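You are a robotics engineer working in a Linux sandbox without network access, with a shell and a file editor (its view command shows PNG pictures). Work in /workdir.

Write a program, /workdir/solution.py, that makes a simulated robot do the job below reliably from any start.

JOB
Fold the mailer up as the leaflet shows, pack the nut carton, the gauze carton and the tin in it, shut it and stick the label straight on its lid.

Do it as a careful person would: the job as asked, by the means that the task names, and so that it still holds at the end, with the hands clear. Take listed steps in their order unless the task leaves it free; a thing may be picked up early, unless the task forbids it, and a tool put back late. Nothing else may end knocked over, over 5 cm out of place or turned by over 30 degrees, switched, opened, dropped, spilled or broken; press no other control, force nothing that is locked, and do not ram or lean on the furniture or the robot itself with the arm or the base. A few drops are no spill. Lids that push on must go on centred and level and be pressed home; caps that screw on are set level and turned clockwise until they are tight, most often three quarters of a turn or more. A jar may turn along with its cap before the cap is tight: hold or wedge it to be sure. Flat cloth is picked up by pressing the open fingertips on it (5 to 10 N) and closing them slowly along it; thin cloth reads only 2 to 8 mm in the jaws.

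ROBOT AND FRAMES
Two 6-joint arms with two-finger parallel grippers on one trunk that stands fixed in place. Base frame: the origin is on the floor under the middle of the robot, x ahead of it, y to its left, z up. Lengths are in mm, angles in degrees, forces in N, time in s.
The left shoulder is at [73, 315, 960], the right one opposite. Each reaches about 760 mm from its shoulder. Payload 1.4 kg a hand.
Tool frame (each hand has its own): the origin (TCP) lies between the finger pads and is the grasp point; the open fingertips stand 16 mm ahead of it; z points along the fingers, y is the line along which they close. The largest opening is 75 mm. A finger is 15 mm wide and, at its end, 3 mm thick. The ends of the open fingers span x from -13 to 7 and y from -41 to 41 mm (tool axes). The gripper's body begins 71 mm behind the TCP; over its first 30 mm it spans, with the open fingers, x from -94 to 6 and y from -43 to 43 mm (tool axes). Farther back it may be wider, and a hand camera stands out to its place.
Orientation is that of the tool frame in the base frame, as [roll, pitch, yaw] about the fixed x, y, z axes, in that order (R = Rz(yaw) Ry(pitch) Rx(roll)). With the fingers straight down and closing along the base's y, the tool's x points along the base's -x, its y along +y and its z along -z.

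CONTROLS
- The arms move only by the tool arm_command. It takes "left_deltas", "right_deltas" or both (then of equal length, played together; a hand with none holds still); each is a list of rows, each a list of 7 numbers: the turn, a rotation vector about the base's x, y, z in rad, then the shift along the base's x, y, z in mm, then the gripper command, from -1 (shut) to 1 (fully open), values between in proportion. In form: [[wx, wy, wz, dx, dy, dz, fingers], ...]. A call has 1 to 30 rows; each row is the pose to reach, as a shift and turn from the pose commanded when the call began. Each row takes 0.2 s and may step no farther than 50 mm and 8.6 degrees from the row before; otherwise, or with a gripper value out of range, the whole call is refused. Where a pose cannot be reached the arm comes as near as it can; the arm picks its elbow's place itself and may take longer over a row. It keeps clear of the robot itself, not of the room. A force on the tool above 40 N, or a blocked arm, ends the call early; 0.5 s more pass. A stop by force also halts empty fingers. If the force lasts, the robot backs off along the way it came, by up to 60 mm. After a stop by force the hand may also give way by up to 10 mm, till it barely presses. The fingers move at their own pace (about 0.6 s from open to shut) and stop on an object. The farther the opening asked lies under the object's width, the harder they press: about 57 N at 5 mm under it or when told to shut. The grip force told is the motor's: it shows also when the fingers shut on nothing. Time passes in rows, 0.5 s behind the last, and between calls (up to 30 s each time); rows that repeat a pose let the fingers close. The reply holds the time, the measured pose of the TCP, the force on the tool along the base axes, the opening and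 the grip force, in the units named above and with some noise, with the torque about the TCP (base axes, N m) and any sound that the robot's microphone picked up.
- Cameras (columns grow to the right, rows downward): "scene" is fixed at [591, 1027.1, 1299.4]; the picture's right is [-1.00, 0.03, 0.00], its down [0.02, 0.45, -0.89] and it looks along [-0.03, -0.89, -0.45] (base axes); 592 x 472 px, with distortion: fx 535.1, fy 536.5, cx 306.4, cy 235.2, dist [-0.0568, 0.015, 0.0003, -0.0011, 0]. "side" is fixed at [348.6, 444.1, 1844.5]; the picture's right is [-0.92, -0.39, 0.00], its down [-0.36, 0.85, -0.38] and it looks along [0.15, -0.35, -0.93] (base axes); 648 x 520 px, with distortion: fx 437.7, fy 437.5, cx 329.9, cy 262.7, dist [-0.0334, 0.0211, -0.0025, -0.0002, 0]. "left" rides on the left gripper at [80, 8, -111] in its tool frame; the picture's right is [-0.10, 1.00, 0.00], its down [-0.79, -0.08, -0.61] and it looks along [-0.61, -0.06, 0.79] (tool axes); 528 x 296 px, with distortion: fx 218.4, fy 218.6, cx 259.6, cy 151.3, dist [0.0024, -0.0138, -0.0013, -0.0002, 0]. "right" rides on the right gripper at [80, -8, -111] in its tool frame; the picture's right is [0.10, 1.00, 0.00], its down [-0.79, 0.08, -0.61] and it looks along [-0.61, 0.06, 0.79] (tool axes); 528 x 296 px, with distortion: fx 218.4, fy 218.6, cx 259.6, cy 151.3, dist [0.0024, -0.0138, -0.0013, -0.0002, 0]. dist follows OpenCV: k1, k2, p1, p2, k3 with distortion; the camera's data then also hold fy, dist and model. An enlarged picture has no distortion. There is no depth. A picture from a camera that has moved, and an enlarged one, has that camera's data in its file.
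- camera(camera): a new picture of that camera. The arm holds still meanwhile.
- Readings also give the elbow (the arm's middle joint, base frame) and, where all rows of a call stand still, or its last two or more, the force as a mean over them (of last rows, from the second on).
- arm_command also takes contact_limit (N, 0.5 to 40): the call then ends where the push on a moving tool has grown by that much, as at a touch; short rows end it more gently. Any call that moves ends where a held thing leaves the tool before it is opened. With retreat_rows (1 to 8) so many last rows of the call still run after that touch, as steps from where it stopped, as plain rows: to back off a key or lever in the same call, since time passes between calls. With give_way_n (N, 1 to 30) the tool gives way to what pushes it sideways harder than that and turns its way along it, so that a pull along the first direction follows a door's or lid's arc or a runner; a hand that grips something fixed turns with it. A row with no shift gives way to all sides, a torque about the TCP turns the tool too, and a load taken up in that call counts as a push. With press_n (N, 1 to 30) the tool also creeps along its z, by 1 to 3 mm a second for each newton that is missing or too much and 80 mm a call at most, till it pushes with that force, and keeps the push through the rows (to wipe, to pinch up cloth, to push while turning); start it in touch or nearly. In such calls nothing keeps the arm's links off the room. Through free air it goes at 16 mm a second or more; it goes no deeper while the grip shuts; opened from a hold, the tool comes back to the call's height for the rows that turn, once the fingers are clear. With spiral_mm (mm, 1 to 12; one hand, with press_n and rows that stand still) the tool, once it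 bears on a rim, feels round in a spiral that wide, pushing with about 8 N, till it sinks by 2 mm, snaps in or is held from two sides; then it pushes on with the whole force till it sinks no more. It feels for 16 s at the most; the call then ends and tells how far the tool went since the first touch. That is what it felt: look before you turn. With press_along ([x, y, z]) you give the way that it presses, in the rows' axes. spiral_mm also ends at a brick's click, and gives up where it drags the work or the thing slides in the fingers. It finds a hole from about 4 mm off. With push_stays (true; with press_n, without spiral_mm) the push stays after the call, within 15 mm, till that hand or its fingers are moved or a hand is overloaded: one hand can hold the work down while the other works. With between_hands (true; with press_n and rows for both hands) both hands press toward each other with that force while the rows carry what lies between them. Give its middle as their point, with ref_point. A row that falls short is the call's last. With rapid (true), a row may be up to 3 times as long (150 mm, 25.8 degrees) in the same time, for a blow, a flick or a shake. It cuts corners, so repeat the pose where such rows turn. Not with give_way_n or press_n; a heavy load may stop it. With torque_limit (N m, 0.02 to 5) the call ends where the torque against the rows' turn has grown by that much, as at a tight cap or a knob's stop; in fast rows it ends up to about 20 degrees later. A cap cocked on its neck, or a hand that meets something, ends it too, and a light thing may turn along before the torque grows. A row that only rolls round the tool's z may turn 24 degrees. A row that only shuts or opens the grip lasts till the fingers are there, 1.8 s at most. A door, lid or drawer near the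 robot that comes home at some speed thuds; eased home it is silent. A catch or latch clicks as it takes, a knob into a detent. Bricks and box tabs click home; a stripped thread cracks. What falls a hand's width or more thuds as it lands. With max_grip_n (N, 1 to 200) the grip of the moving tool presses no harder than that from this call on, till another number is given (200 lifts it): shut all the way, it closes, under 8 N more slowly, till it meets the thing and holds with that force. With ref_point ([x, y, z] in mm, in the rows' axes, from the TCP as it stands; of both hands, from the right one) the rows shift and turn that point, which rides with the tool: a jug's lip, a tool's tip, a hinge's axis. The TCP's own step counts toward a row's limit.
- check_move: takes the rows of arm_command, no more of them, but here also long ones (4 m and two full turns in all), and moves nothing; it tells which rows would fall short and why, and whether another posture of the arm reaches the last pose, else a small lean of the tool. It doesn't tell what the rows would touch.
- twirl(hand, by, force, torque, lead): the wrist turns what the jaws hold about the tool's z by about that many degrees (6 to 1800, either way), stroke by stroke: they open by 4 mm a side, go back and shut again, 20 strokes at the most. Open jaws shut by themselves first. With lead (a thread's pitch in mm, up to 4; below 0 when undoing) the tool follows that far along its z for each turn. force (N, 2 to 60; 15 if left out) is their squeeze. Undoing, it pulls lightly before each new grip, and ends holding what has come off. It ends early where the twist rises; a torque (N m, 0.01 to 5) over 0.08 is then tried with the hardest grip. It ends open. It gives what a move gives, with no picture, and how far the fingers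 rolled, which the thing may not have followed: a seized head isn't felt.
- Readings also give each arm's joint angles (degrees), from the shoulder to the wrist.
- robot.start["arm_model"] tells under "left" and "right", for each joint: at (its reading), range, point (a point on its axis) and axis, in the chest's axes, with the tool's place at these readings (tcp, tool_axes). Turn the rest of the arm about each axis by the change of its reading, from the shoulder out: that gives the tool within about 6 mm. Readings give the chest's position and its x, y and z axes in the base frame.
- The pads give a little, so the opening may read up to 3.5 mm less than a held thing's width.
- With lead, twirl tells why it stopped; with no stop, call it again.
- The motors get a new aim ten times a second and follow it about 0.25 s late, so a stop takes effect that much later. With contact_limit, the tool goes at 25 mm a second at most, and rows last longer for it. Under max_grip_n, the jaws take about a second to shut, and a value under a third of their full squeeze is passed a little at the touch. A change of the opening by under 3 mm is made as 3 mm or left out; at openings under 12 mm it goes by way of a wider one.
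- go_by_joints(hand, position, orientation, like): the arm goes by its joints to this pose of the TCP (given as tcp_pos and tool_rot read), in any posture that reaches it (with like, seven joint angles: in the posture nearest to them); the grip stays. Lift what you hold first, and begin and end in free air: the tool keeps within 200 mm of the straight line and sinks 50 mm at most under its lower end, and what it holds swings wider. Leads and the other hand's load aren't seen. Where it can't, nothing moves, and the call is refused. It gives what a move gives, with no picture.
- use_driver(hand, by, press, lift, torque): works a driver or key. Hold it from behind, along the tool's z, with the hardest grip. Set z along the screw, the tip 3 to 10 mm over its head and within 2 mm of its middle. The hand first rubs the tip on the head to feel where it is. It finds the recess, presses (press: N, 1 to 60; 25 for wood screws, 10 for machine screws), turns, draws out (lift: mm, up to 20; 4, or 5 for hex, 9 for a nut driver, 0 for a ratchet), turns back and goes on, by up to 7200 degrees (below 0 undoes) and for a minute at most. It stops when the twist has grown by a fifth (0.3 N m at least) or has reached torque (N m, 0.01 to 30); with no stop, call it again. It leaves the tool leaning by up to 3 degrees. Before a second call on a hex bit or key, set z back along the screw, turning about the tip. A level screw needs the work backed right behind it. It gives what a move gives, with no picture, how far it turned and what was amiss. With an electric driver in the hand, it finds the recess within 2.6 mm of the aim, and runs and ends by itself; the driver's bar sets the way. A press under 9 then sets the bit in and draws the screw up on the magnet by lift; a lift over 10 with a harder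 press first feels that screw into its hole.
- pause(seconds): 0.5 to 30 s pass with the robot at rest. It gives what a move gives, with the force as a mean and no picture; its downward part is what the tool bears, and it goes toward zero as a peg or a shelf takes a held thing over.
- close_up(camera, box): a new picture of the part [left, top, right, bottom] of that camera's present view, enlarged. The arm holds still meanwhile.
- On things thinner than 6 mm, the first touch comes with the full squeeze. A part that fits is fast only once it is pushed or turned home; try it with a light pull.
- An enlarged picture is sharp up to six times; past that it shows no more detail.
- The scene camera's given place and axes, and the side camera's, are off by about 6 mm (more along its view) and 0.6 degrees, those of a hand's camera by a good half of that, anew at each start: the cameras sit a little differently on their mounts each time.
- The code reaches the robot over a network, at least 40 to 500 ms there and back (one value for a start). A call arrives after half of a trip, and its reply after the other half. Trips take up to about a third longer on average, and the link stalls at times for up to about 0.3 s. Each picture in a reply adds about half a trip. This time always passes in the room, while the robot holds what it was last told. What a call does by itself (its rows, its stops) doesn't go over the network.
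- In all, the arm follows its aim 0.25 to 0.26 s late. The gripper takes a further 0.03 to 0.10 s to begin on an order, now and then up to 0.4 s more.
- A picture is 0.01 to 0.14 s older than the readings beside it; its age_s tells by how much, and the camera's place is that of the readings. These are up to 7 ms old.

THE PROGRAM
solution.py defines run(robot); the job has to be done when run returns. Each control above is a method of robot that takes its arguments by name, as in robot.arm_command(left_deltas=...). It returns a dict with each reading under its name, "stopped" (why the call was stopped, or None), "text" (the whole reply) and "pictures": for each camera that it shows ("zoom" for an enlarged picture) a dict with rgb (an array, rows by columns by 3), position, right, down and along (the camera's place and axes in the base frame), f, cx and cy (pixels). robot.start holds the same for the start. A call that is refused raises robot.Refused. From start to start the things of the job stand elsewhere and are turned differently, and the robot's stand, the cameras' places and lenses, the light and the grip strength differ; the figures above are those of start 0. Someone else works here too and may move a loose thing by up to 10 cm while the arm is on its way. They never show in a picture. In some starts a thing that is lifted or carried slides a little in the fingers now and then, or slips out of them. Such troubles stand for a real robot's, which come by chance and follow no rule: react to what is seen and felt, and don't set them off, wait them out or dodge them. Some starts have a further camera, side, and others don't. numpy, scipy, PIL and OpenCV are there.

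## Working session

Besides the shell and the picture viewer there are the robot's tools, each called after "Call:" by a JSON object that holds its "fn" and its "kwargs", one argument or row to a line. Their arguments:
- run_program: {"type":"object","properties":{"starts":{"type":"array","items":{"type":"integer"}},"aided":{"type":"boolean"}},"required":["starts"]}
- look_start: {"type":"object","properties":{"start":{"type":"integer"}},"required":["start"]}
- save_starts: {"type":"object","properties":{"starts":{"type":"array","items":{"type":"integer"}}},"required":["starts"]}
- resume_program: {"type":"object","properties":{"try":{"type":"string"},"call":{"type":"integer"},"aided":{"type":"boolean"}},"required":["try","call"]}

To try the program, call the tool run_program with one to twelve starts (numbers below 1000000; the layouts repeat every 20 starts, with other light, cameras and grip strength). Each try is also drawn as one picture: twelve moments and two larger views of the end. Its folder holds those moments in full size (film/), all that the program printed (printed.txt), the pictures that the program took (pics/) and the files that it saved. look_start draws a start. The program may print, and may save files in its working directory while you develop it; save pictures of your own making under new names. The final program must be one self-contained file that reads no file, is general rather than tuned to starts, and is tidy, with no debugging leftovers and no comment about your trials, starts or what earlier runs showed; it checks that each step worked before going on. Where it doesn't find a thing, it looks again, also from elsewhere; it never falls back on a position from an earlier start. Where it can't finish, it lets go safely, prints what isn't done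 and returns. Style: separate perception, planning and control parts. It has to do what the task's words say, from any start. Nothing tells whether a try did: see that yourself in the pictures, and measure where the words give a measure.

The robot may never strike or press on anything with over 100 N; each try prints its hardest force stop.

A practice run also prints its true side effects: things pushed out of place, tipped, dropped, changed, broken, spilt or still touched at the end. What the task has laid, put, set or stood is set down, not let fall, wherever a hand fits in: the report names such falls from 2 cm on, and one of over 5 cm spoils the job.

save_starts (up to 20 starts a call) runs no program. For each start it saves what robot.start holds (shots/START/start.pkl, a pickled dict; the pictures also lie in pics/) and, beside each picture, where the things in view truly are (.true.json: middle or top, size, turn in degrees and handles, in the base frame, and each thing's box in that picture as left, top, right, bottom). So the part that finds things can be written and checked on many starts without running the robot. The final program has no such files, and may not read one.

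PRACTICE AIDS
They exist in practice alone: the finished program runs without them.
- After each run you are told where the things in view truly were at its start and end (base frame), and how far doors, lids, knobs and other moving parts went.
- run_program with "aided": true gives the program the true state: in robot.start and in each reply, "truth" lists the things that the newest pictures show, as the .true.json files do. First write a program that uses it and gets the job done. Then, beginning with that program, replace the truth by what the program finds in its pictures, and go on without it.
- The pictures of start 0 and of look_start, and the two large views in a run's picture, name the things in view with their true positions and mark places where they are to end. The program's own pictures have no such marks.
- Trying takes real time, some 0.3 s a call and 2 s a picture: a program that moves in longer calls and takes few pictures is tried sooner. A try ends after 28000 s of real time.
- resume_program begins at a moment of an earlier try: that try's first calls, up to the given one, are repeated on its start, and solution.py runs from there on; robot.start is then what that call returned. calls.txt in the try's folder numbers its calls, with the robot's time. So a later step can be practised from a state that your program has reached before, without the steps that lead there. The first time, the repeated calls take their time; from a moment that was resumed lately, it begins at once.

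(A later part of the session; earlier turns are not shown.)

```bash
cd /workdir && cat lg.sh && ./lg.sh 093_start81 | cut -c1-220 | tail -90
```

```text
#!/bin/bash
# lg.sh run_start [from-pattern] [to-pattern]
sed -n "/${2:-.}/,/${3:-ZZZZ}/p" /workdir/runs/$1*/log.txt | grep -v 'why\|gap \|near\|^front\|^back\|^wing\|^lower\|^lid' | sed -E 's/ ERR (t|i|fe|be)[LR]=[0-9]+\/(8[0-9]|9[0-9])//g' | cut -c1-170
== survey 0s cpu 0s
off [ 1.3 -0.6] -0.1 sd [1.2 1.5 0.2] edge 254.0 leaflet 828.0
== centre_blank 118s cpu 18s
   moved mailer [404.0, -60.0, 741.0] [388.0, -4.0, 741.0] -97.0 -89.0
look1 fit 0.62 1s [389.  -4. -89.] | [ 0. -1.] 0
== raise_long_walls 151s cpu 19s
pry l[-33.3 -25.7 74.6] e[-1.5 -5. 6. ] F[-5. -11. 2.] M[-2. 9. 26.] -1 27 B=27 F=8 oR=2 oL=2
look2 fit 0.63 2s [394.  -3. -90.] tilt=9 B=9 | [ 0. -1.] 0
grip 2.6 l[-40. -22.7 137.5] e[0.8 2.1 3.3] F[2. 3. -0.] M[-2. 26. 48.] -1 59 F=4 B=58
look3 fit 0.61 3s [382.  -7. -92.] tilt=25 F=56 B=25 | [-0. -1.] 0
peak l[-26.8 -12.7 30. ] e[1.9 3.7 -0.3] F[-3. -8. 9.] M[-0. -2. 1.] 0 0 F=146 feR=-26 feL=-26
look4 fit 0.58 4s [382.  -8. -92.] F=87 feL=-12 feR=-12 | [ 1. -0.] 0
peak l[-38.3 -110.1 115.5] e[-1.7 -5.2 -6.6] F[-0. 3. -0.] M[-2. -3. 2.] 0 0
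look5 fit 0.58 4s [381.  -7. -92.] tilt=0 B=79 | [-1. -1.] 0
== build_left_side 568s cpu 42s
grip 2.3 r[62.9 82.5 148.4] e[-2.1 0.8 2.7] F[-0. -0. 1.] M[-1. -1. 2.] 0 0 lid=1 B=79
look6 fit 0.61 0s [380.  -7. -92.] B=88 | [-1. -0.] 0
peak l[-59.4 37.7 31.6] e[0.5 -0.7 1.3] F[-0. -3. 2.] M[-1. -2. 2.] 0 0
look7 fit 0.61 1s [380.  -7. -92.] beL=94 | [ 0. -1.] 0
look8 fit 0.58 3s [380.  -8. -93.] B=79 | [-1. -1.] 0
grip 2.3 r[42.9 -56.1 38. ] e[-1.3 0.1 0.7] F[-2. 2. -0.] M[-1. -2. 2.] 0 0 B=79 beL=90
look9 fit 0.57 0s [378.  -8. -93.] | [-1. -1.] 0
peak l[-100. -37.3 34. ] e[36.6 5.9 -1.1] F[-11. 3. 7.] M[5. 6. 2.] -3 0
look10 fit 0.57 1s [384. -15. -97.] feL=74 beL=93 | [-0. -0.] 0 ERR feL=74/54
lifted r[53.9 -60.3 74.3] e[-3.5 2.2 3. ] F[-2. 3. -2.] M[-1. -10. 39.] 4 14 F=78 oR=2 B=76 tR=3 feL=54 iR=2
under l[-193.3 -15.4 55.3] e[0.7 -1.8 -0.6] F[-0. 0. -2.] M[-1. -10. 40.] 4 14 iL=2 tL=2 oL=4
look11 fit 0.59 3s [375. -15. -94.] feL=55 oL=2 tL=19 iL=20 | [-0. -1.] 0 ERR iL=20/-0
grip 2.6 r[42.8 -56.4 39.2] e[-1.2 0.6 -0.1] F[-3. 2. -0.] M[-1. -3. 2.] 0 0 tR=1
carried r[30.9 -41.8 42.3] e[0.3 -1.1 2.4] F[1. -4. 0.] M[-18. 9. 3.] 5 2 F=86
set r[31.9 -42. 37.9] e[-0.8 -0.9 0.8] F[1. 0. 15.] M[-18. 9. 2.] 5 0 F=88
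look12 fit 0.57 0s [385.   1. -89.] beL=96 | [-1. -1.] 0
lifted r[56.9 -58.1 72.4] e[-3.2 2.3 1.5] F[-2. 2. -1.] M[6. -6. 35.] 0 13 F=79 oR=2 tR=3
under l[-174.2 -12.6 95.5] e[0.8 -0.4 -1.4] F[-0. 0. -2.] M[5. -5. 35.] 0 13 oL=3
look13 fit 0.59 3s [379.  -6. -90.] oL=2 | [-1. -1.] 0 ERR iL=21/1 ERR tL=19/39
grip 2.3 r[42. -57.5 39. ] e[-0.4 1.7 0.2] F[-2. 2. -0.] M[-2. -4. 2.] 1 0 F=87 tR=1
look14 fit 0.57 0s [376.  -5. -89.] | [-0. -1.] 0 ERR feL=58/53
lifted r[54.3 -52.3 71.8] e[-1.7 -0.1 2.7] F[-3. 2. -2.] M[5. 1. 36.] -1 13 F=80 oR=2 tR=3
under l[-174.1 -12.8 94.5] e[0.9 -0. -0.2] F[-1. -0. -3.] M[4. 1. 36.] -1 13 oL=3
look15 fit 0.58 3s [374. -11. -90.] feL=54 oL=1 | [-1. -1.] 0 ERR iL=21/1 ERR tL=19/39
grip 2.6 r[42. -56.6 40.4] e[-0.4 0.8 -1.3] F[-1. 3. -0.] M[-1. -3. 2.] 0 0 F=87 tR=1
carried r[32.4 -43.2 41.7] e[-1.1 -0.2 3. ] F[1. -4. 1.] M[-12. 10. 2.] 1 1
set r[32.6 -43.6 38.5] e[-1.3 0.2 0.2] F[2. 0. 16.] M[-12. 10. 2.] 1 0
look16 fit 0.57 0s [385.  -0. -89.] | [-1. -0.] 0
lifted r[55.5 -56.7 69.2] e[-3.3 1.6 4.6] F[-2. 4. -1.] M[5. -4. 32.] 0 12 F=80 oR=2 tR=4
under l[-175.2 -13.4 95.2] e[1.9 0.7 -1.4] F[-1. -0. -3.] M[4. -3. 33.] 0 12 oL=4
look17 fit 0.59 3s [382.  -4. -89.] oL=1 | [-0. -0.] 0 ERR iL=21/0 ERR tL=19/39
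EXC Failed('the side flap does not rise') build_left_side:2624 build_side:2619 until:2431
```

```bash
cd /workdir && cat src/job.py
```

```text
ITEM_GRIP = 8.0
PARKED = (0, 8, 100, 45, 90, 0)
SURVEY = [(-22, 0, 85, 85, 90, 0), (8, -20, 110, 85, 90, 0), (28, 0, 85, 80, 90, 0), (52, 0, 85, 80, 90, 0)]
HOVERS = [(-60, 0, 130, .1, 0, 0, 75), (-30, 0, 60, .2, 0, 0, 0), (-60, 60, 110, .4, -.4, -60, 75),
          (-60, -60, 110, .4, .4, 60, 75), (30, 0, 90, .7, 0, 0, 0), (-100, 0, 50, 0, -.3, 70, 75), (0, 30, 60, .4, .3, -70, 75)]
FRONT_EDGE = ('tilt', 'back'), 'front', (-40, -123.9), (.08, 1)
HOLDS = {'edge': [(0, 5, 85), (.3, 25, 85), (.6, 45, 85)], 'front': [(0, 40, 24), (.3, 60, 24), (.6, 78, 24)],
         'back': [(0, 150, 0), (.3, 195, 0)]}
SIDE_WALL = {'outer': 89.7, 'top': 82, 'inner': 97.5, 'front_ear': 89.5, 'back_ear': 89.5}
FLAP_STATES = ((0, 0), (0, 20), (-3, 40), (-5, 60), (-7, 75), (-9, 91), (5, 77), (20, 62), (36, 47), (20, 47))
DRAWN_OUT = {44: 0, 49: 0, 54: 0, 59: 5, 64: 10, 73: 20, 86: 40}


class Hands:
    """The single strokes of the two hands, and the looks between them."""

    def __init__(self, rig):
        self.rig, self.world = rig, rig.world
        self.planner, self.holding = Planner(self.world, rig.laden), {}
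        self.former, self.doubted, self.found = self.world.folds, {}, {}
        self.set_down, self.label_grip = set(), None

    def other_arm(self, hand):
        other = OTHER[hand]
        return self.planner.arm_cloud(other, self.rig.tool(other), self.rig.gap[other], self.rig.push[other])

    def travel(self, hand, goal):
        rig = self.rig
        rig.regain(hand)
        for _ in range(2):
            way = self.planner.route(hand, rig.goal[hand], goal.pose, max(goal.gap, rig.opening(hand)), self.other_arm(hand))
            gaps = np.interp(range(len(way)), (len(way) - 4, len(way) - 1), (max(goal.gap, rig.gap[hand]), goal.gap))
            rig.move({hand: [Goal(link_frames(hand, q)[6], gap) for q, gap in zip(way, gaps)]}, speed=45, turn=8)
            if not rig.regain(hand):
                return

    def park(self, hand):
        """Take a hand that holds nothing out of the other one's way."""
        pose = link_frames(hand, PARKED)[6]
        if hand not in self.holding and apart(self.rig.goal[hand], pose)[0] > 20:
            self.travel(hand, Goal(pose, 0))

    def views(self, swing=0):
        """Pictures of the mailer from the fixed cameras and from the hands that are free."""
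        rig, frames = self.rig, self.world.panels()
        points = np.vstack([apply(frames[name], PANEL_POINTS[name][::5]) for name in PANELS])
        middle = (points.min(0) + points.max(0)) / 2
        around = (points[:, None] + block(-35, 35, -35, 35, 0, 35)).reshape(-1, 3)
        free = [hand for hand in HANDS if hand not in self.holding]
        for hand in sorted(free, key=lambda h: rig.goal[h][2, 3]):
            stroke = viewing(hand, middle, (swing - 55) * SIDE[hand], 46, 470)
            self.travel(hand, self.planner.choose(hand, *stroke, self.other_arm(hand))[1][0])
        return [rig.picture(camera, around) for camera in self.world.palettes if camera in free or camera not in HANDS]

    def look(self):
        """Fit the mailer's model to new pictures; if it fits poorly, to more of them from elsewhere."""
        world, views = self.world, []
        before = world.x, world.cov
        for swing in 0, 40:
            world.x, world.cov = (values.copy() for values in before)
            views += self.views(swing)
            fit = self.see(views)
            if fit > GOOD_FIT:
                break
        if fit < GOOD_FIT / 2:
            raise Failed('the mailer cannot be made out')
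        self.former = world.folds

    def peer(self, hand, spot, dip, distance, reach):
        """An enlarged picture of what lies round a spot, from the hand's camera."""
        bearing = np.degrees(np.arctan2(*(spot - BASE[hand])[1::-1]))
        self.travel(hand, self.plan(hand, viewing(hand, spot, bearing, dip, distance, range(-120, 121, 40)))[0])
        return self.rig.picture(hand, spot + block(-reach, reach, -reach, reach, 0, 20))

    def doubt(self, name, pose):
        """A thing does not show in its pose: call the stroke off, unless a closer look has already found it there."""
        if apart(self.doubted.get(name, np.eye(4)), pose)[0] > 4:
            self.doubted[name] = pose
            raise Moved(f'the {name} has been moved')

    def confirm(self, hand):
        """See from where the hand is that the mailer is still in its place."""
        score, samples = likeness(self.world, [self.rig.picture(hand)], slack=4).sum(1)
        self.trace(f'near {score / max(samples, 1):.2f}/{samples:.0f}', hand)
        if score < 0.3 * samples - 3:
            self.doubt('mailer', self.world.ground)

    def confirm_thing(self, hand, name, pose):
        """See from where the hand is that a thing is still in its pose. Returns how far it shows off that along the
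        closing line; so flat a view tells little of the rest."""
        seen = find_thing([self.rig.picture(hand)], name, pose, 30, 0.5)
        self.trace(f'seen {seen is not None and apply(inverse(pose), seen[:3, 3])}', hand)
        miss = np.inf if seen is None else apart(seen, pose)[0]
        if miss > 10:
            self.doubt(name, pose)
        return (seen - pose)[:3, 3] @ self.rig.tool(hand)[:3, 1] if miss < 18 and not within_walls(self.world, pose) else 0

    def approach(self, hand, goal):
        self.travel(hand, goal)
        if set(self.holding.values()) <= {'down'}:
            self.confirm(hand)

    def see(self, views):
        return track_mailer(self.world, views, self.former)

    def drag(self, places, table_edge):
        rig = self.rig
        paths = {hand: self.planner.choose(hand, *dragging(self.world, hand, places, table_edge))[1] for hand in HANDS}
        self.park('right')
        for hand in HANDS:
            self.approach(hand, paths[hand][0])
        rig.move({hand: path[1:4] for hand, path in paths.items()}, speed=5)
        rig.move({hand: path[4:-1] for hand, path in paths.items()}, speed=10)
        rig.move({hand: [Goal(rig.tool(hand)), path[-1]] for hand, path in paths.items()}, speed=10)
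        self.world.may_have_slid(10, 5, places[-1])

    def pair(self, hand, options, path, spots, force):
        """Plan a stroke, and a hold for the other hand that keeps clear of it."""
        other, planner = OTHER[hand], self.planner
        away = self.world.ground[:3, 0] * SIDE[other] - UP
        spot = apply(self.world.ground, (*spots[0][1:], CARD))
        kept_free, plans = planner.arm_cloud(other, placed(aim(away, -UP), spot), 0), []
        for extent in (40, 90, 1000):
            try:
                cost, work = planner.choose(hand, options, path, kept_free[np.linalg.norm(kept_free - spot, axis=1) < extent])
                held = [g for g in work if not g.alone]
                more, hold = planner.choose(other, *holding(self.world, other, spots, force, [g.folds for g in held[::2]]),
                                            planner.swept(hand, held))
            except Failed:
                continue
            plans.append((cost + more, work, hold[:4]))
            if more < 1.5:
                break
        if not plans:
            raise Failed('no room for both hands')
        return min(plans, key=lambda plan: plan[0])[1:]

    def hold(self, hand, hold):
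        self.park(OTHER[hand])
        self.approach(hand, hold[0])
        self.rig.move({hand: hold[1:2]}, speed=8)
        self.rig.settle(hand)
        self.rig.move({hand: hold[2:]}, speed=5)
        self.holding[hand] = 'down'

    def let_go(self, hand, hold):
        self.rig.move({hand: [hold[-1].pose] + hold[-2::-1]}, speed=10)
        del self.holding[hand]

    def pry(self, hand, force, angle):
        """Lift the blank's front edge while the other hand holds the back wall, so that the back crease yields."""
        rig, other = self.rig, OTHER[hand]
        work, hold = self.pair(hand, *prying(self.world, *FRONT_EDGE, force, angle), HOLDS['edge'], 20)
        self.hold(other, hold)
        self.approach(hand, work[0])
        for _ in range(4):
            rig.move({hand: work[1:2]}, speed=10)
            rig.move({hand: work[2:4]}, speed=2)
            rig.move({hand: work[4:]}, speed=3)
            rig.wait(8)
            self.trace('pry', hand)
            if not rig.met_nothing(hand):
                rig.move({hand: [work[5], Goal(frame(p=-2.5 * work[5].push) @ work[5].pose), work[0]]}, speed=8)
                break
            rig.move({hand: [Goal(frame(p=30 * UP) @ rig.goal[hand]), work[0]]}, speed=12)
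        self.let_go(other, hold)
        self.world.expect('back', 8, 6)
        self.world.expect('tilt', 4, 6)

    def take(self, hand, angle=62):
        """Grip the front wall by its raised edge, which bends the back crease; set the base down and bend the front one."""
        rig, other = self.rig, OTHER[hand]
        states = [dict(tilt=a, back=max(a, 30), front=angle - a) for a in np.linspace(angle, 0, 4)[1:]]
        states += [dict(tilt=0, back=30, front=a) for a in (85, 108, 85, 64)]
        work, hold = self.pair(hand, *taking(self.world, *FRONT_EDGE, 5, angle, states), HOLDS['edge'], 20)
        self.hold(other, hold)
        self.approach(hand, work[0])
        rig.move({hand: work[1:2]}, speed=10)
        rig.move({hand: work[2:10] + [Goal(work[10].pose, CARD), work[10]]}, speed=4, dwell=3, max_grip_n=40)
        rig.wait(6)
        for crease in FRONT_EDGE[0]:
            self.world.expect(crease, angle)
        self.check_grip(hand, 'front wall')
        self.let_go(other, hold)
        self.park(other)
        rig.move({hand: [Goal(g.pose, 0, -3 * UP) for g in work[11:-2]]}, speed=5)
        rig.wait(10)
        self.trace('front', hand)
        rig.move({hand: work[-2:]}, speed=5)
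        self.release(hand)
        for name, value in ('tilt', 25), ('back', 25), ('front', 56):
            self.world.expect(name, value)

    def crease(self, hand, work, name):
        """Play a stroke that overfolds a crease, with a rest at its peak."""
        rig = self.rig
        top = max(range(len(work)), key=lambda i: work[i].folds.get(name, -90))
        self.approach(hand, work[0])
        for i in range(1, top + 1, 4):
            rig.move({hand: work[i:min(i + 4, top + 1)]}, speed=6)
            self.trace(name, hand)
        rig.wait(10)
        self.trace('peak', hand)
        rig.move({hand: work[top + 1:]}, speed=8)
        self.world.expect(name, 0.59 * work[top].folds[name], 10)

    def sweep(self, hand, wall, angle, squeeze):
        work, hold = self.pair(hand, *sweeping(self.world, wall, angle, squeeze), HOLDS[wall], 20)
        self.hold(OTHER[hand], hold)
        self.world.expect('tilt', 0)
        self.crease(hand, work, wall)
        self.let_go(OTHER[hand], hold)
        self.world.expect('tilt', self.world.folds['back'] * (self.world.folds['back'] < 45), 4)
        for tag in ACROSS:
            self.world.expect(wall + '_ear' + tag, -5)

    def plan(self, hand, stroke):
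        self.park(OTHER[hand])
        return self.planner.choose(hand, *stroke, self.other_arm(hand))[1]

    def grasp(self, hand, wall, states):
        rig, work = self.rig, self.plan(hand, grasping(self.world, hand, wall, states))
        self.approach(hand, work[0])
        rig.move({hand: work[1:2]}, speed=8)
        self.confirm(hand)
        rig.settle(hand)
        rig.move({hand: [Goal(work[1].pose, 0)]}, dwell=6, max_grip_n=40)
        self.check_grip(hand, wall + ' wall')
        rig.move({hand: [Goal(work[1].pose, 0, -8 * UP), Goal(work[2].pose, 0, -8 * UP)]}, speed=4, turn=3)
        for name, angle in states[0].items():
            self.world.expect(name, angle, 3)
        self.world.may_have_slid(3, 2)
        self.holding[hand] = wall

    def release(self, hand, back=70):
        """Stop pushing, open the fingers if they grip, and draw back."""
        rig, opening = self.rig, self.rig.opening(hand)
        rig.move({hand: [rig.tool(hand)]})
        if 0.8 < opening < 20 and all(rig.grip(hand, 36) < 31 for _ in range(2)):
            raise Failed(f'the {hand} hand does not open')
        if self.holding.get(hand) in GRIPS:
            self.world.expect(self.holding[hand], None, 4)
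        self.holding.pop(hand, None)
        for pose in rig.goal[hand] @ frame(p=-back * UP), frame(p=back * UP) @ rig.goal[hand]:
            if self.planner.reaches(hand, pose):
                return rig.move({hand: [pose]}, speed=10)

    def check_grip(self, hand, what, width=CARD, widest=CARD):
        self.trace(f'grip {self.rig.opening(hand)}', hand)
        if not max(1, width - 5) < self.rig.opening(hand) < widest + 3:
            raise Failed(f'the {what} is not in the fingers')

    def shift(self, hand, place):
        """Carry the gripped mailer to this place."""
        rig, start = self.rig, self.world.ground
        poses = [blend(start, place, s) @ inverse(start) @ rig.goal[hand] for s in np.linspace(0, 1, 5)]
        rig.move({hand: [frame(p=6 * UP) @ P for P in poses]}, speed=10)
        self.trace('carried', hand)
        rig.move({hand: [poses[-1], Goal(poses[-1], 0, -8 * UP)]}, speed=10)
        self.trace('set', hand)
        self.world.may_have_slid(4, 2, place)

    def turn(self, hand, name, angle):
        self.crease(hand, self.plan(hand, turning(self.world, name, angle)), name)

    def raise_flap(self, hand, tag):
        """The other hand, which grips the mailer, rolls it aside, and brings it down again once a finger is under the flap."""
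        rig, other, work = self.rig, OTHER[hand], self.plan(hand, raising(self.world, tag))
        held = carrying(self.world, rig.goal[other], 'base', [{}] + [{'roll': g.folds['roll']} for g in work])[1:]
        rig.move({other: [rig.goal[other], held[0]]}, speed=5, turn=3)
        self.trace('lifted', other)
        self.travel(hand, work[0])
        rig.move({hand: work[1:3]}, speed=5)
        self.trace('under', hand)
        for i in range(3, len(work) - 4):
            rig.move({hand: [work[i]], other: [Goal(held[i], 0, -np.interp(i, (3, 6, 8), (3, 12, 6)) * UP)]}, speed=4, turn=2)
            self.trace('lower', hand)
        rig.wait(6)
        rig.move({hand: work[-4:]}, speed=8)
        self.world.expect('outer' + tag, 48)
        self.release(other)

    def pinch(self, hand):
        """Close the fingers to a double wall's thickness; if they clamp it, anew."""
        rig = self.rig
        for gap in 9.2, 9.6, 10.0, 10.4:
            rig.grip(hand, 15)
            rig.grip(hand, gap)
            rig.wait(1.5)
            self.trace(f'pinch {rig.opening(hand)} {rig.squeeze(hand)}', hand)
            if rig.squeeze(hand) < 20:
                return

    def roll(self, hand, tag):
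        """Roll a side wall, pinch it while rising, so that its tabs glide over the base, and press them home."""
        rig, world, work = self.rig, self.world, self.plan(hand, rolling(self.world, tag))
        deep, seated = work[-3].pose, work[-2].pose
        self.travel(hand, work[0])
< truncated lines 301-448 >
...OTHER[hand]
        self.approach(hand, self.plan(hand, laying(self.world, self.label_grip))[0])
        self.check_label(hand)
        rig.move({hand: self.plan(hand, laying(self.world, self.label_grip))}, speed=4)
        self.rig.laden.remove(hand)
        try:
            hold = self.plan(other, pressing(self.world, other, *(LABEL_SPOT + (0, 13, -1)), 0, 6, 25))
            self.hold(other, hold)
        finally:
            rig.grip(hand, 8)
        rig.move({hand: [rig.goal[hand] @ frame(p=-45 * UP)]}, speed=2)
        del self.holding[hand]
        self.let_go(other, hold)


class Job(Hands):
    """The steps of the job, each checked and, if need be, repeated."""

    def __init__(self, rig):
        super().__init__(rig)
        self.table_edge, self.board, self.home = None, None, None

    def until(self, done, what, *attempts, ready=None):
        """Make attempts, with a look after each, until the step is done. One that is called off because the mailer
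        has been moved is made anew."""
        todo, moves, reason = list(attempts), 0, ''
        while not done():
            if not todo:
                raise Failed(what + reason)
            attempt = todo.pop(0)
            try:
                if ready:
                    ready()
                attempt()
            except Failed as failure:
                self.trace(f'FAILED {failure}', 'left')
                reason, moves = f' ({failure})', moves + isinstance(failure, Moved)
                if isinstance(failure, Moved) and moves < 3:
                    todo.insert(0, attempt)
                for hand in sorted(HANDS, key=lambda h: h in self.holding):
                    with suppress(Failed):
                        self.release(hand, 50)
            self.world.may_have_slid(3, 2)
            self.look()

    def past(self, name, angle):
        return lambda: self.world.folds[name] >= angle

    def survey(self):
        rig, world, views = self.rig, self.world, []
        for pair in zip(SURVEY, SURVEY[::-1]):
            rig.move({hand: [Goal(link_frames(hand, s)[6], 0) for s in np.linspace(joints_for(hand, rig.goal[hand]), q, 5)]
                      for hand, q in zip(HANDS, pair)}, speed=45, turn=8, dwell=3)
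            views += [rig.picture(hand) for hand in HANDS]
        views += [rig.picture(camera) for camera in rig.cameras if camera not in HANDS]
        if not survey_blank(world, views):
            raise Failed('the flat mailer is not to be seen')
        self.map_table(views)
        middle = np.clip(world.ground[:3, 3], (390, -60, 0), (440, 60, TABLE))
        tips = []
        for hand in HANDS:
            rig.goal[hand] = rig.tool(hand)
        for hand, hover in product(HANDS, HOVERS):
            with suppress(Failed):
                self.travel(hand, self.plan(hand, hovering(hand, middle, *hover))[0])
                if hover[2] == 60:
                    gap = hover[-1] / 2 + 15
                    tips.append(rig.picture(hand, apply(rig.tool(hand), [(6, -gap, -5), (6, gap, 45)])))
                    world.observe_fingertips(tips[-1])
                views.append(rig.picture(hand))
                world.observe(views[-1:])
        world.observe(views, 4, afresh=True)
        for view in tips:
            world.observe_fingertips(view)
        self.map_table(views[:2 * len(SURVEY)])
        return views, tips

    def map_table(self, views):
        views = [self.world.adopt(view) for view in views if view.camera in HANDS]
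        colours = mosaic(views, TABLE)
        self.table_edge, leaflet = find_table_edge(colours, self.world.ground), find_leaflet(colours)
        if leaflet is not None:
            self.planner.avoid('leaflet', leaflet)
        for name in *ITEMS, 'label':
            if not self.spot(name, views):
                self.search(name)
        gauze, tin, nut = (self.found[name][:3, 3] for name in ITEMS)
        across = np.degrees(np.arctan2(*(tin - nut)[1::-1])) + 90
        self.board = flat_frame(*gauze[:2], across)
        self.planner.avoid('board', apply(self.board, LADEN_BOARD))

    def spot(self, name, views, share=1.0, place=(480, 0), reach=570):
        """Note where these views show a thing. Returns whether they do."""
        plane = flat_frame(*place, -90)
        on_board = self.board is None or all(np.abs(apply(inverse(self.board), plane[:3, 3]))[:2] < (60, 120))
        plane[2, 3] = LABEL_LEVEL if name == 'label' else TABLE + max(BOARD * on_board, CARD * within_walls(self.world, plane))
        pose = find_thing(views, name, plane, reach, share)
        if pose is not None:
            self.found[name] = pose
            if name == 'label':
                self.planner.avoid('feeder', apply(pose, FEEDER))
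        return pose is not None

    def search(self, name):
        """Look for a thing all over the table, until it shows beyond doubt; else take the best match."""
        views = []
        for hand, joints in product(HANDS, SURVEY):
            with suppress(Failed):
                self.park(OTHER[hand])
                self.travel(hand, Goal(link_frames(hand, np.add(joints, (-12, 0, 0, 0, 0, 0)))[6], 0))
                views.append(self.rig.picture(hand))
                if self.spot(name, views[-1:], 2):
                    return
        if not views or not self.spot(name, views):
            raise Failed(f'the {name} is not to be seen')

    def locate(self, hand, name):
        """A thing's pose, from a close look."""
        for dip in (62, 72, 54) * 2:
            last = self.found[name][:3, 3]
            if not self.spot(name, [self.peer(hand, last, dip, 250, 100)], 1, last[:2], 130):
                if dip == 72:
                    self.search(name)
            elif np.linalg.norm(self.found[name][:2, 3] - last[:2]) < 30:
                return self.found[name]
        raise Failed(f'the {name} cannot be made out')

    def shows(self, name, spot, within, share=1.0):
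        """Whether a thing shows this near a spot of the mailer; as light may glare, from two sides."""
        plane = self.world.ground @ frame(p=spot[2] * UP)
        for hand, dip in ('left', 68), ('right', 78):
            pose = find_thing([self.peer(hand, plane[:3, 3], dip, 340 - spot[2], 110)], name, plane, 90, share)
            self.trace(f'shows {name} {pose is not None and (apply(inverse(plane), pose[:3, 3])[:2], round(yaw_of(inverse(plane) @ pose)))}', hand)
            if pose is not None and all(np.abs(apply(inverse(plane), pose[:3, 3]) - spot)[:2] < within):
                return True
        return False

    def near(self, place, mm, degrees):
        return lambda: all(np.less(apart(self.world.ground, flat_frame(*place)), (mm, degrees)))

    def drag_home(self):
        way = self.planner.way_home(self.home, self.table_edge)
        parts = int(np.ceil((len(way) - 1) / 7))
        self.drag(way[:1 + int(np.ceil((len(way) - 1) / parts))], self.table_edge)

    def carry(self, hand, place, *later):
        """Grip the front wall, so that the mailer can go through the later states, and carry it to a place, if one is given."""
        upright = dict(tilt=0, front=88)
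        there = upright if place is None else dict(upright, place=tuple(place))
        self.grasp(hand, 'front', [upright, there] + [{**there, **state} for state in later])
        if place is not None:
            self.shift(hand, flat_frame(*place))

    def free_hands(self):
        if self.holding:
            for hand in list(self.holding):
                self.release(hand)
            self.look()

    def bring(self, place, mm=16, degrees=7):
        """Bring the mailer back to this place if it has strayed from it."""
        def move(which):
            if self.world.folds['front'] < 40:
                return self.drag_home()
            hand = sorted(HANDS, key=lambda h: -SIDE[h] * (self.world.ground[1, 3] + place[1] + 60))[which]
            self.carry(hand, place)
            self.release(hand)
        self.until(self.near(place, mm, degrees), 'the mailer does not come into reach', *(partial(move, i) for i in (0, 0, 1, 0)))

    def centre_blank(self):
        self.home = self.planner.home()
        self.until(self.near(self.home, 40, 20), 'the flat mailer does not come into reach', *[self.drag_home] * 12)
        with suppress(Failed):
            self.bring(self.home, 8, 3)
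        if not self.near(self.home, 8, 3)():
            self.home = self.world.place

    def raise_long_walls(self):
        until = partial(self.until, ready=partial(self.bring, self.home, 20, 9))
        until(self.past('back', 3.5), 'the front edge does not lift', *(partial(self.pry, 'left', force, 33) for force in (8, 9, 10)))
        until(self.past('front', 25), 'the front wall is not caught', *[partial(self.take, 'left')] * 4)
        until(self.past('front', 82), 'the front wall does not stay up',
              *(partial(self.sweep, 'left', 'front', *how) for how in ((150, 4), (156, 6), (162, 8))))
        until(self.past('back', 68), 'the back wall does not stay up',
              *(partial(self.sweep, 'left', 'back', angle, 0) for angle in (148, 150, 146)))

    def fold_in(self, hand, name, angle, ready):
        self.until(self.past(name, 80 if 'wing' in name else 72), f'the {name} does not stay folded',
                   *(partial(self.turn, hand, name, angle + more) for more in (0, 4, 8, 8)), ready=ready)

    def keep_wall(self, hand, wall, place, *later):
        """See to it that this hand grips a wall, with the mailer near this place."""
        def gripped():
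            return self.holding.get(hand) == wall and self.rig.opening(hand) > 1

        def front(first):
            if not first:
                self.bring(place, 30, 10)
            self.carry(hand, None if self.near(place, 16, 7)() else place, *later)

        def back(first):
            upright = [dict(tilt=0, back=89)]
            if first:
                self.bring(place, 30, 10)
            else:
                self.bring(self.planner.gripping_place(hand, partial(grasping, hand=hand, wall=wall, states=upright), place), 9, 3)
            self.grasp(hand, wall, upright)
        self.until(gripped, f'the {wall} wall is not gripped', *(partial(front if wall == 'front' else back, not i) for i in range(4)),
                   ready=self.free_hands)

    def build_side(self, hand, tag, place):
        """The back wall is held while its ear is folded, unless the other side already braces it."""
        front = partial(self.keep_wall, OTHER[hand], 'front', place, dict(roll=-14 * ACROSS[tag]))
        back = partial(self.keep_wall, OTHER[hand], 'back', place)
        self.fold_in(hand, 'back_ear' + tag, 153, front if self.world.locked else back)
        self.fold_in(hand, 'front_ear' + tag, 151, front)
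        self.until(self.past('outer' + tag, 30), 'the side flap does not rise', *[partial(self.raise_flap, hand, tag)] * 4, ready=front)
        self.until(lambda: 'outer' + tag in self.world.locked, 'the side wall does not click home',
                   *[partial(self.roll, hand, tag)] * 4, ready=back)

    def build_left_side(self):
        self.build_side('left', 'L', self.home)
        self.world.lock('tilt', 0, 0.5)
        self.free_hands()

    def build_right_side(self):
        y = np.clip(self.planner.solids['feeder'][:, 1].max() + 335, self.home[1], self.home[1] + 120)
        self.build_side('right', 'R', (HOME[0], y, -92))
        for wall in 'front', 'back':
            self.world.lock(wall, 89, 2)
        self.free_hands()

    def pack_item(self, name):
        """An item that falls from the fingers or misses its berth is taken up again, also from inside the mailer."""
        def attempt(hand):
            pose = self.locate(hand, name)
            self.bring(self.planner.packing_place(hand, name, pose))
            self.pack(hand, name, pose)

        try:
            self.until(lambda: name in self.set_down and self.shows(name, (*BERTHS[name], CARD), 7, 0.4), f'the {name} is not packed',
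                       *(partial(attempt, hand) for hand in ('left', 'left', 'left', 'right', 'left')))
        except Failed:
            if not self.shows(name, (0, 0, CARD), (66, 48)):
                raise

    def pack_items(self):
        for name in ITEMS:
            self.pack_item(name)

    def fold_wings(self):
        for hand, name in ('right', 'wingR'), ('left', 'wingL'):
            self.fold_in(hand, name, 150, partial(self.keep_wall, OTHER[hand], 'front', BOX_PLACE))
        self.free_hands()

    def steady_box(self):
        if 'right' not in self.holding:
            if self.world.folds['lid'] < 20:
                self.bring(BOX_PLACE)
            lids = [dict(lid=a) for a in (0, 45, 88)]
            self.hold('right', self.plan('right', pressing(self.world, 'right', 81, 20, 74, 0, 11, 35, lids))[:3])

    def shut_lid(self):
        until = partial(self.until, ready=self.steady_box)
        until(self.past('tuck', 38), 'the tuck flap does not stay folded', *[partial(self.crease_flap, 'left')] * 3)
        until(self.past('lid', 35), 'the lid does not stay bent', *[partial(self.bend_lid, 'left')] * 3)
        for tag in ACROSS:
            self.world.lock('wing' + tag, 90, 1)
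        until(self.past('lid', 64), 'the tuck flap does not go in', *[partial(self.tuck_in, 'left')] * 4)
        self.world.lock('tuck', 90, 1)
        with suppress(Failed):
            self.until(self.past('lid', 89), '', *(partial(self.press_lid, 'right', force) for force in (6, 9)))
        self.until(self.past('lid', 81), 'the lid does not stay shut', *[partial(self.press_lid, 'right', 13)] * 2)

    def stick_label(self):
        def attempt():
            if not labelled():
                loose[:] = 4, 32, -24
                if 'right' not in self.rig.laden:
                    self.peel('right', self.locate('right', 'label'))
                self.lay('right')
                self.look()
            while loose:
                self.press('left', LABEL_SPOT + (0, loose[-1], -1), 36, 8)
                loose.pop()

        def labelled():
            return self.label_grip is not None and not self.rig.laden and self.shows('peeled label', LABEL_SPOT, 40)

        loose = []
        self.until(lambda: not loose and labelled(), 'the label is not on the lid', *[attempt] * 4)

    STEPS = (survey, centre_blank, raise_long_walls, build_left_side, build_right_side, pack_items, fold_wings, shut_lid,
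             stick_label)

    def work(self):
        for number, step in enumerate(self.STEPS):
            try:
                step(self)
            except (Failed, self.rig.robot.Refused) as failure:
                print(f'Stopped: {failure}. Not done:', ', '.join(s.__name__.replace('_', ' ') for s in self.STEPS[number:]))
                for hand in HANDS:
                    with suppress(Failed, self.rig.robot.Refused):
                        self.release(hand)
                return


def run(robot):
    Job(Rig(robot, World())).work()
```

```bash
cd /workdir && sed -n '/== build_left_side/,/look11/p' runs/093_start81/log.txt | cut -c1-200; sed -n 296,452p src/job.py
```

```text
== build_left_side 568s cpu 42s
   near 0.39/142
   near 0.51/140
grip 2.3 r[62.9 82.5 148.4] e[-2.1 0.8 2.7] F[-0. -0. 1.] M[-1. -1. 2.] 0 0 lid=1 B=79
look6 fit 0.61 0s [380.  -7. -92.] B=88 | [-1. -0.] 0
back_earL l[-122. 47.2 33. ] e[1. -0.5 0.7] F[-3. 4. -2.] M[-1. -2. 1.] 1 0 beL=21 B=88
back_earL l[-99.7 24.3 32.9] e[1.4 1.5 0.4] F[-2. 2. -3.] M[0. -2. 2.] 1 0 beL=76
back_earL l[-68.8 29.3 32.8] e[1.7 0.8 0.3] F[-1. 2. -2.] M[-1. -3. 2.] 0 0 beL=134
back_earL l[-60.6 36.3 29.3] e[1.6 0.7 3.7] F[-2. -2. 2.] M[-1. -2. 2.] 0 0 beL=149
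peak l[-59.4 37.7 31.6] e[0.5 -0.7 1.3] F[-0. -3. 2.] M[-1. -2. 2.] 0 0
look7 fit 0.61 1s [380.  -7. -92.] beL=94 | [ 0. -1.] 0
look8 fit 0.58 3s [380.  -8. -93.] B=79 | [-1. -1.] 0
   near 0.56/283
   near 0.57/222
grip 2.3 r[42.9 -56.1 38. ] e[-1.3 0.1 0.7] F[-2. 2. -0.] M[-1. -2. 2.] 0 0 B=79 beL=90
look9 fit 0.57 0s [378.  -8. -93.] | [-1. -1.] 0 ERR beL=96/90
front_earL l[-118.8 -57.3 35.7] e[-6.2 4.6 -1.7] F[0. -6. 2.] M[-0. 0. 1.] -1 0 feL=10 F=89
front_earL l[-116.7 -47.2 36.8] e[9.1 21.3 -2.5] F[-5. -8. 5.] M[4. 6. 2.] -3 0 feL=20
front_earL l[-99.6 -37.4 33.7] e[29.9 12.7 -0.6] F[-12. -1. 16.] M[5. 6. 2.] -4 0 feL=89
front_earL l[-100.2 -37.3 33.8] e[36.9 5.9 -0.8] F[-11. 3. 7.] M[5. 6. 2.] -4 0 feL=94
peak l[-100. -37.3 34. ] e[36.6 5.9 -1.1] F[-11. 3. 7.] M[5. 6. 2.] -3 0
look10 fit 0.57 1s [384. -15. -97.] feL=74 beL=93 | [-0. -0.] 0 ERR feL=74/54
lifted r[53.9 -60.3 74.3] e[-3.5 2.2 3. ] F[-2. 3. -2.] M[-1. -10. 39.] 4 14 F=78 oR=2 B=76 tR=3 feL=54 iR=2
under l[-193.3 -15.4 55.3] e[0.7 -1.8 -0.6] F[-0. 0. -2.] M[-1. -10. 40.] 4 14 iL=2 tL=2 oL=4
lower l[-187.2 -14.1 60.3] e[-4.5 -2.8 -4. ] F[1. -2. 0.] M[2. -13. 24.] 3 9 iL=5 tL=6 F=84 oL=12
lower l[-184.2 -16.9 58.9] e[-3.5 0.5 -1.8] F[-1. -1. 0.] M[3. -13. 13.] 4 5 iL=13 F=87 tL=16 oL=10
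lower l[-180.7 -17.3 55. ] e[-0.2 1.6 1.7] F[-3. -1. 0.] M[1. -12. 5.] 3 2 F=88 tL=35 oL=7
lower l[-172.6 -15.1 55.9] e[1.3 0.3 -0.6] F[-3. -1. 0.] M[1. -10. 1.] 3 0 tL=55 oR=1
lower l[-158.7 -12.5 71.9] e[1.7 -1. -0.7] F[-3. 0. -3.] M[0. -10. 1.] 3 0 iL=11 tL=74 oL=6
lower l[-142.2 -11.2 85.1] e[-1.6 -1. -3.4] F[-1. -0. -2.] M[0. -10. 2.] 3 0 iL=-0 tL=39 oL=-0
lower l[-126.5 -10.2 94.7] e[-2.5 -1. -5.1] F[-0. -1. -1.] M[0. -10. 2.] 3 0
lower l[-111.2 -9.3 99.7] e[-1.8 -1.2 -4.8] F[-1. 0. -2.] M[0. -10. 2.] 3 0
lower l[-93.4 -10.7 100.6] e[-2.8 0.6 -3.1] F[-1. 3. -1.] M[0. -10. 2.] 3 0
look11 fit 0.59 3s [375. -15. -94.] feL=55 oL=2 tL=19 iL=20 | [-0. -1.] 0 ERR iL=20/-0
    def roll(self, hand, tag):
        """Roll a side wall, pinch it while rising, so that its tabs glide over the base, and press them home."""
        rig, world, work = self.rig, self.world, self.plan(hand, rolling(self.world, tag))
        deep, seated = work[-3].pose, work[-2].pose
        self.travel(hand, work[0])
        rig.sounds.clear()
        rig.move({hand: work[1:-2]}, speed=5)
        self.trace('roll', hand)
        rig.move({hand: [Goal(deep, 28), Goal(frame(p=6 * UP) @ deep, 15, 3 * UP)]}, speed=1.3, dwell=2, max_grip_n=200)
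        self.pinch(hand)
        for force in 8, 16, 22, 27, 31, 35, 39:
            rig.move({hand: [Goal(frame(p=-force / 2 * UP) @ seated, None, -force / 2 * UP)]}, speed=3, dwell=force // 2)
            self.trace(f'palm {len(rig.sounds)} {rig.opening(hand)} {rig.squeeze(hand)}', hand)
            if rig.sounds.count('click') > 1 or np.linalg.norm(rig.force(hand)) > 33:
                break
        for name, angle in SIDE_WALL.items():
            if rig.sounds.count('click') > 1:
                world.lock(name + tag, angle, 0.5)
            else:
                world.expect(name + tag, angle, 8)
        rig.move({hand: [seated]})
        self.release(hand, 100)

    def press(self, hand, spot, gap, force):
        work = self.plan(hand, pressing(self.world, hand, *spot, gap, force, 0))
        self.hold(hand, work)
        self.trace('pressing', hand)
        self.let_go(hand, work)

    def pack(self, hand, name, pose):
        """Carry an item from this pose into the mailer; if that fails, back again."""
        rig, width = self.rig, ITEMS[name][0]
        work = self.plan(hand, packing(self.world, name, pose))
        check = partial(self.check_grip, hand, name, width, work[3].gap)
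        self.travel(hand, work[0])
        aside = frame(p=(0, self.confirm_thing(hand, name, pose), 0))
        for goal in work[1:4]:
            goal.pose = goal.pose @ aside
        self.descend(hand, work[1:3])
        self.set_down.discard(name)
        rig.grip(hand, 0, ITEM_GRIP)
        rig.laden.add(hand)
        try:
            check()
            rig.move({hand: [work[3].pose]}, speed=12)
            self.approach(hand, Goal(work[4].pose, 0))
            check()
            self.descend(hand, work[5:7])
            rig.move({hand: [goal.pose for goal in work[7:]]}, speed=4)
            check()
        except Failed:
            with suppress(Failed):
                if rig.grip(hand, 0, ITEM_GRIP) > width - 5 and apart(rig.goal[hand], work[2].pose)[0] > 5:
                    self.travel(hand, Goal(work[3].pose, 0))
                    self.descend(hand, work[1:3])
            rig.grip(hand, work[2].gap)
            raise
        finally:
            rig.laden.remove(hand)
            self.found[name] = flat_frame(*rig.tip(hand)[:2], 0)
        rig.grip(hand, work[-1].gap)
        self.set_down.add(name)
        rig.move({hand: [frame(p=24 * UP) @ work[-1].pose, work[4].pose]}, speed=8)

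    def descend(self, hand, goals):
        rig = self.rig
        rig.move({hand: [goals[0].pose]}, speed=10)
        rig.settle(hand)
        rig.move({hand: [goals[1].pose]}, speed=4)
        if rig.tip(hand)[2] > apply(goals[1].pose, TIP)[2] + 8:
            raise Failed('something is in the way')

    def crease_flap(self, hand):
        """Fold the tuck flap in the grip while the lid stands, and start the lid's crease with it."""
        rig = self.rig
        work = self.plan(hand, grasping(self.world, hand, 'tuck', [dict(lid=a, tuck=t) for a, t in FLAP_STATES]))
        self.approach(hand, work[0])
        rig.move({hand: work[1:2]}, speed=8)
        rig.settle(hand)
        rig.grip(hand, 0, 40)
        self.check_grip(hand, 'tuck flap')
        rig.move({hand: work[2:8]}, speed=5, turn=4)
        rig.wait(10)
        rig.move({hand: work[8:]}, speed=5, turn=4)
        self.release(hand)
        self.world.expect('tuck', 51, 6)
        self.world.expect('lid', 13, 6)

    def bend_lid(self, hand):
        now = self.world.folds['lid']
        angles = [now, *(a for a in (28, 40, 55, 70) if a > now + 5), 80, 64, 50]
        self.crease(hand, self.plan(hand, closing(self.world, hand, (15, 216), angles, 1.5)), 'lid')

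    def tuck_in(self, hand):
        """One hand leads the tuck flap behind the front wall, and draws out as the other hand presses the lid down."""
        rig, world, other = self.rig, self.world, OTHER[hand]
        work = self.plan(hand, tucking(world, hand))
        self.approach(hand, work[0])
        rig.move({hand: work[1:]}, speed=5)
        rig.wait(10)
        self.trace('dipped', hand)
        world.expect('lid', 44)
        world.expect('tuck', 120)
        self.holding = {hand: 'flap'}
        rig.move({other: [rig.tool(other), frame(p=(0, 15 * SIDE[other], 25)) @ rig.tool(other)]}, speed=8)
        press = self.plan(other, closing(world, other, (55 * SIDE[hand], 190), list(DRAWN_OUT), 2.5))
        self.travel(other, press[0])
        out = [Goal(work[-1].pose @ frame(p=-back * UP), 0, work[-1].push * max(0, 1 - back / 20)) for back in DRAWN_OUT.values()]
        for goals in zip(out[:1] + out, press[1:]):
            rig.move({hand: goals[:1], other: goals[1:]}, speed=3)
            self.trace('down', other)
        rig.move({hand: [out[-1].pose @ frame(p=-20 * UP)], other: press[-2:]}, speed=8)
        self.holding.clear()
        world.expect('lid', 84)
        world.expect('tuck', 94)

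    def press_lid(self, hand, force):
        work = self.plan(hand, closing(self.world, hand, (0, 212), (min(self.world.folds['lid'], 82), 86, 90), force))
        self.approach(hand, work[0])
        self.rig.move({hand: work[1:-2]}, speed=4)
        self.rig.wait(10)
        self.rig.move({hand: work[-2:]}, speed=6)
        self.world.expect('lid', 90)
        self.world.expect('tuck', 89)

    def peel(self, hand, label):
        rig, work = self.rig, self.plan(hand, peeling(self.world, label))
        self.travel(hand, work[0])
        self.confirm_thing(hand, 'label', label)
        rig.settle(hand)
        rig.move({hand: work[1:2]}, speed=4)
        rig.settle(hand)
        rig.grip(hand, 0, 40)
        self.rig.laden.add(hand)
        self.label_grip = flush_grip(label, work[1].pose)
        rig.move({hand: work[2:3]}, speed=4)

    def check_label(self, hand):
        """See with the other hand's camera whether the label has slid in the fingers."""
        expected = self.rig.tool(hand) @ inverse(self.label_grip) @ about(vec(0, -LABEL_HOLD, 0), (-1, 0, 0), LABEL_DROOP)
        self.holding[hand] = 'label'
        for dip in 82, 65:
            seen = find_thing([self.peer(OTHER[hand], expected[:3, 3], dip, 260, 80)], 'peeled label', expected, 30)
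            if seen is not None:
                slide = inverse(expected) @ seen
                self.trace(f'label {slide[:2, 3]} {yaw_of(slide):.1f}', hand)
                if any(np.greater(apart(seen, expected), (10, 3))):
                    self.label_grip = inverse(slide) @ self.label_grip
                return

    def lay(self, hand):
        """Lay the label on the lid; the other hand holds it down while the fingers draw out."""
        rig, other = self.rig, OTHER[hand]
        self.approach(hand, self.plan(hand, laying(self.world, self.label_grip))[0])
        self.check_label(hand)
        rig.move({hand: self.plan(hand, laying(self.world, self.label_grip))}, speed=4)
        self.rig.laden.remove(hand)
```

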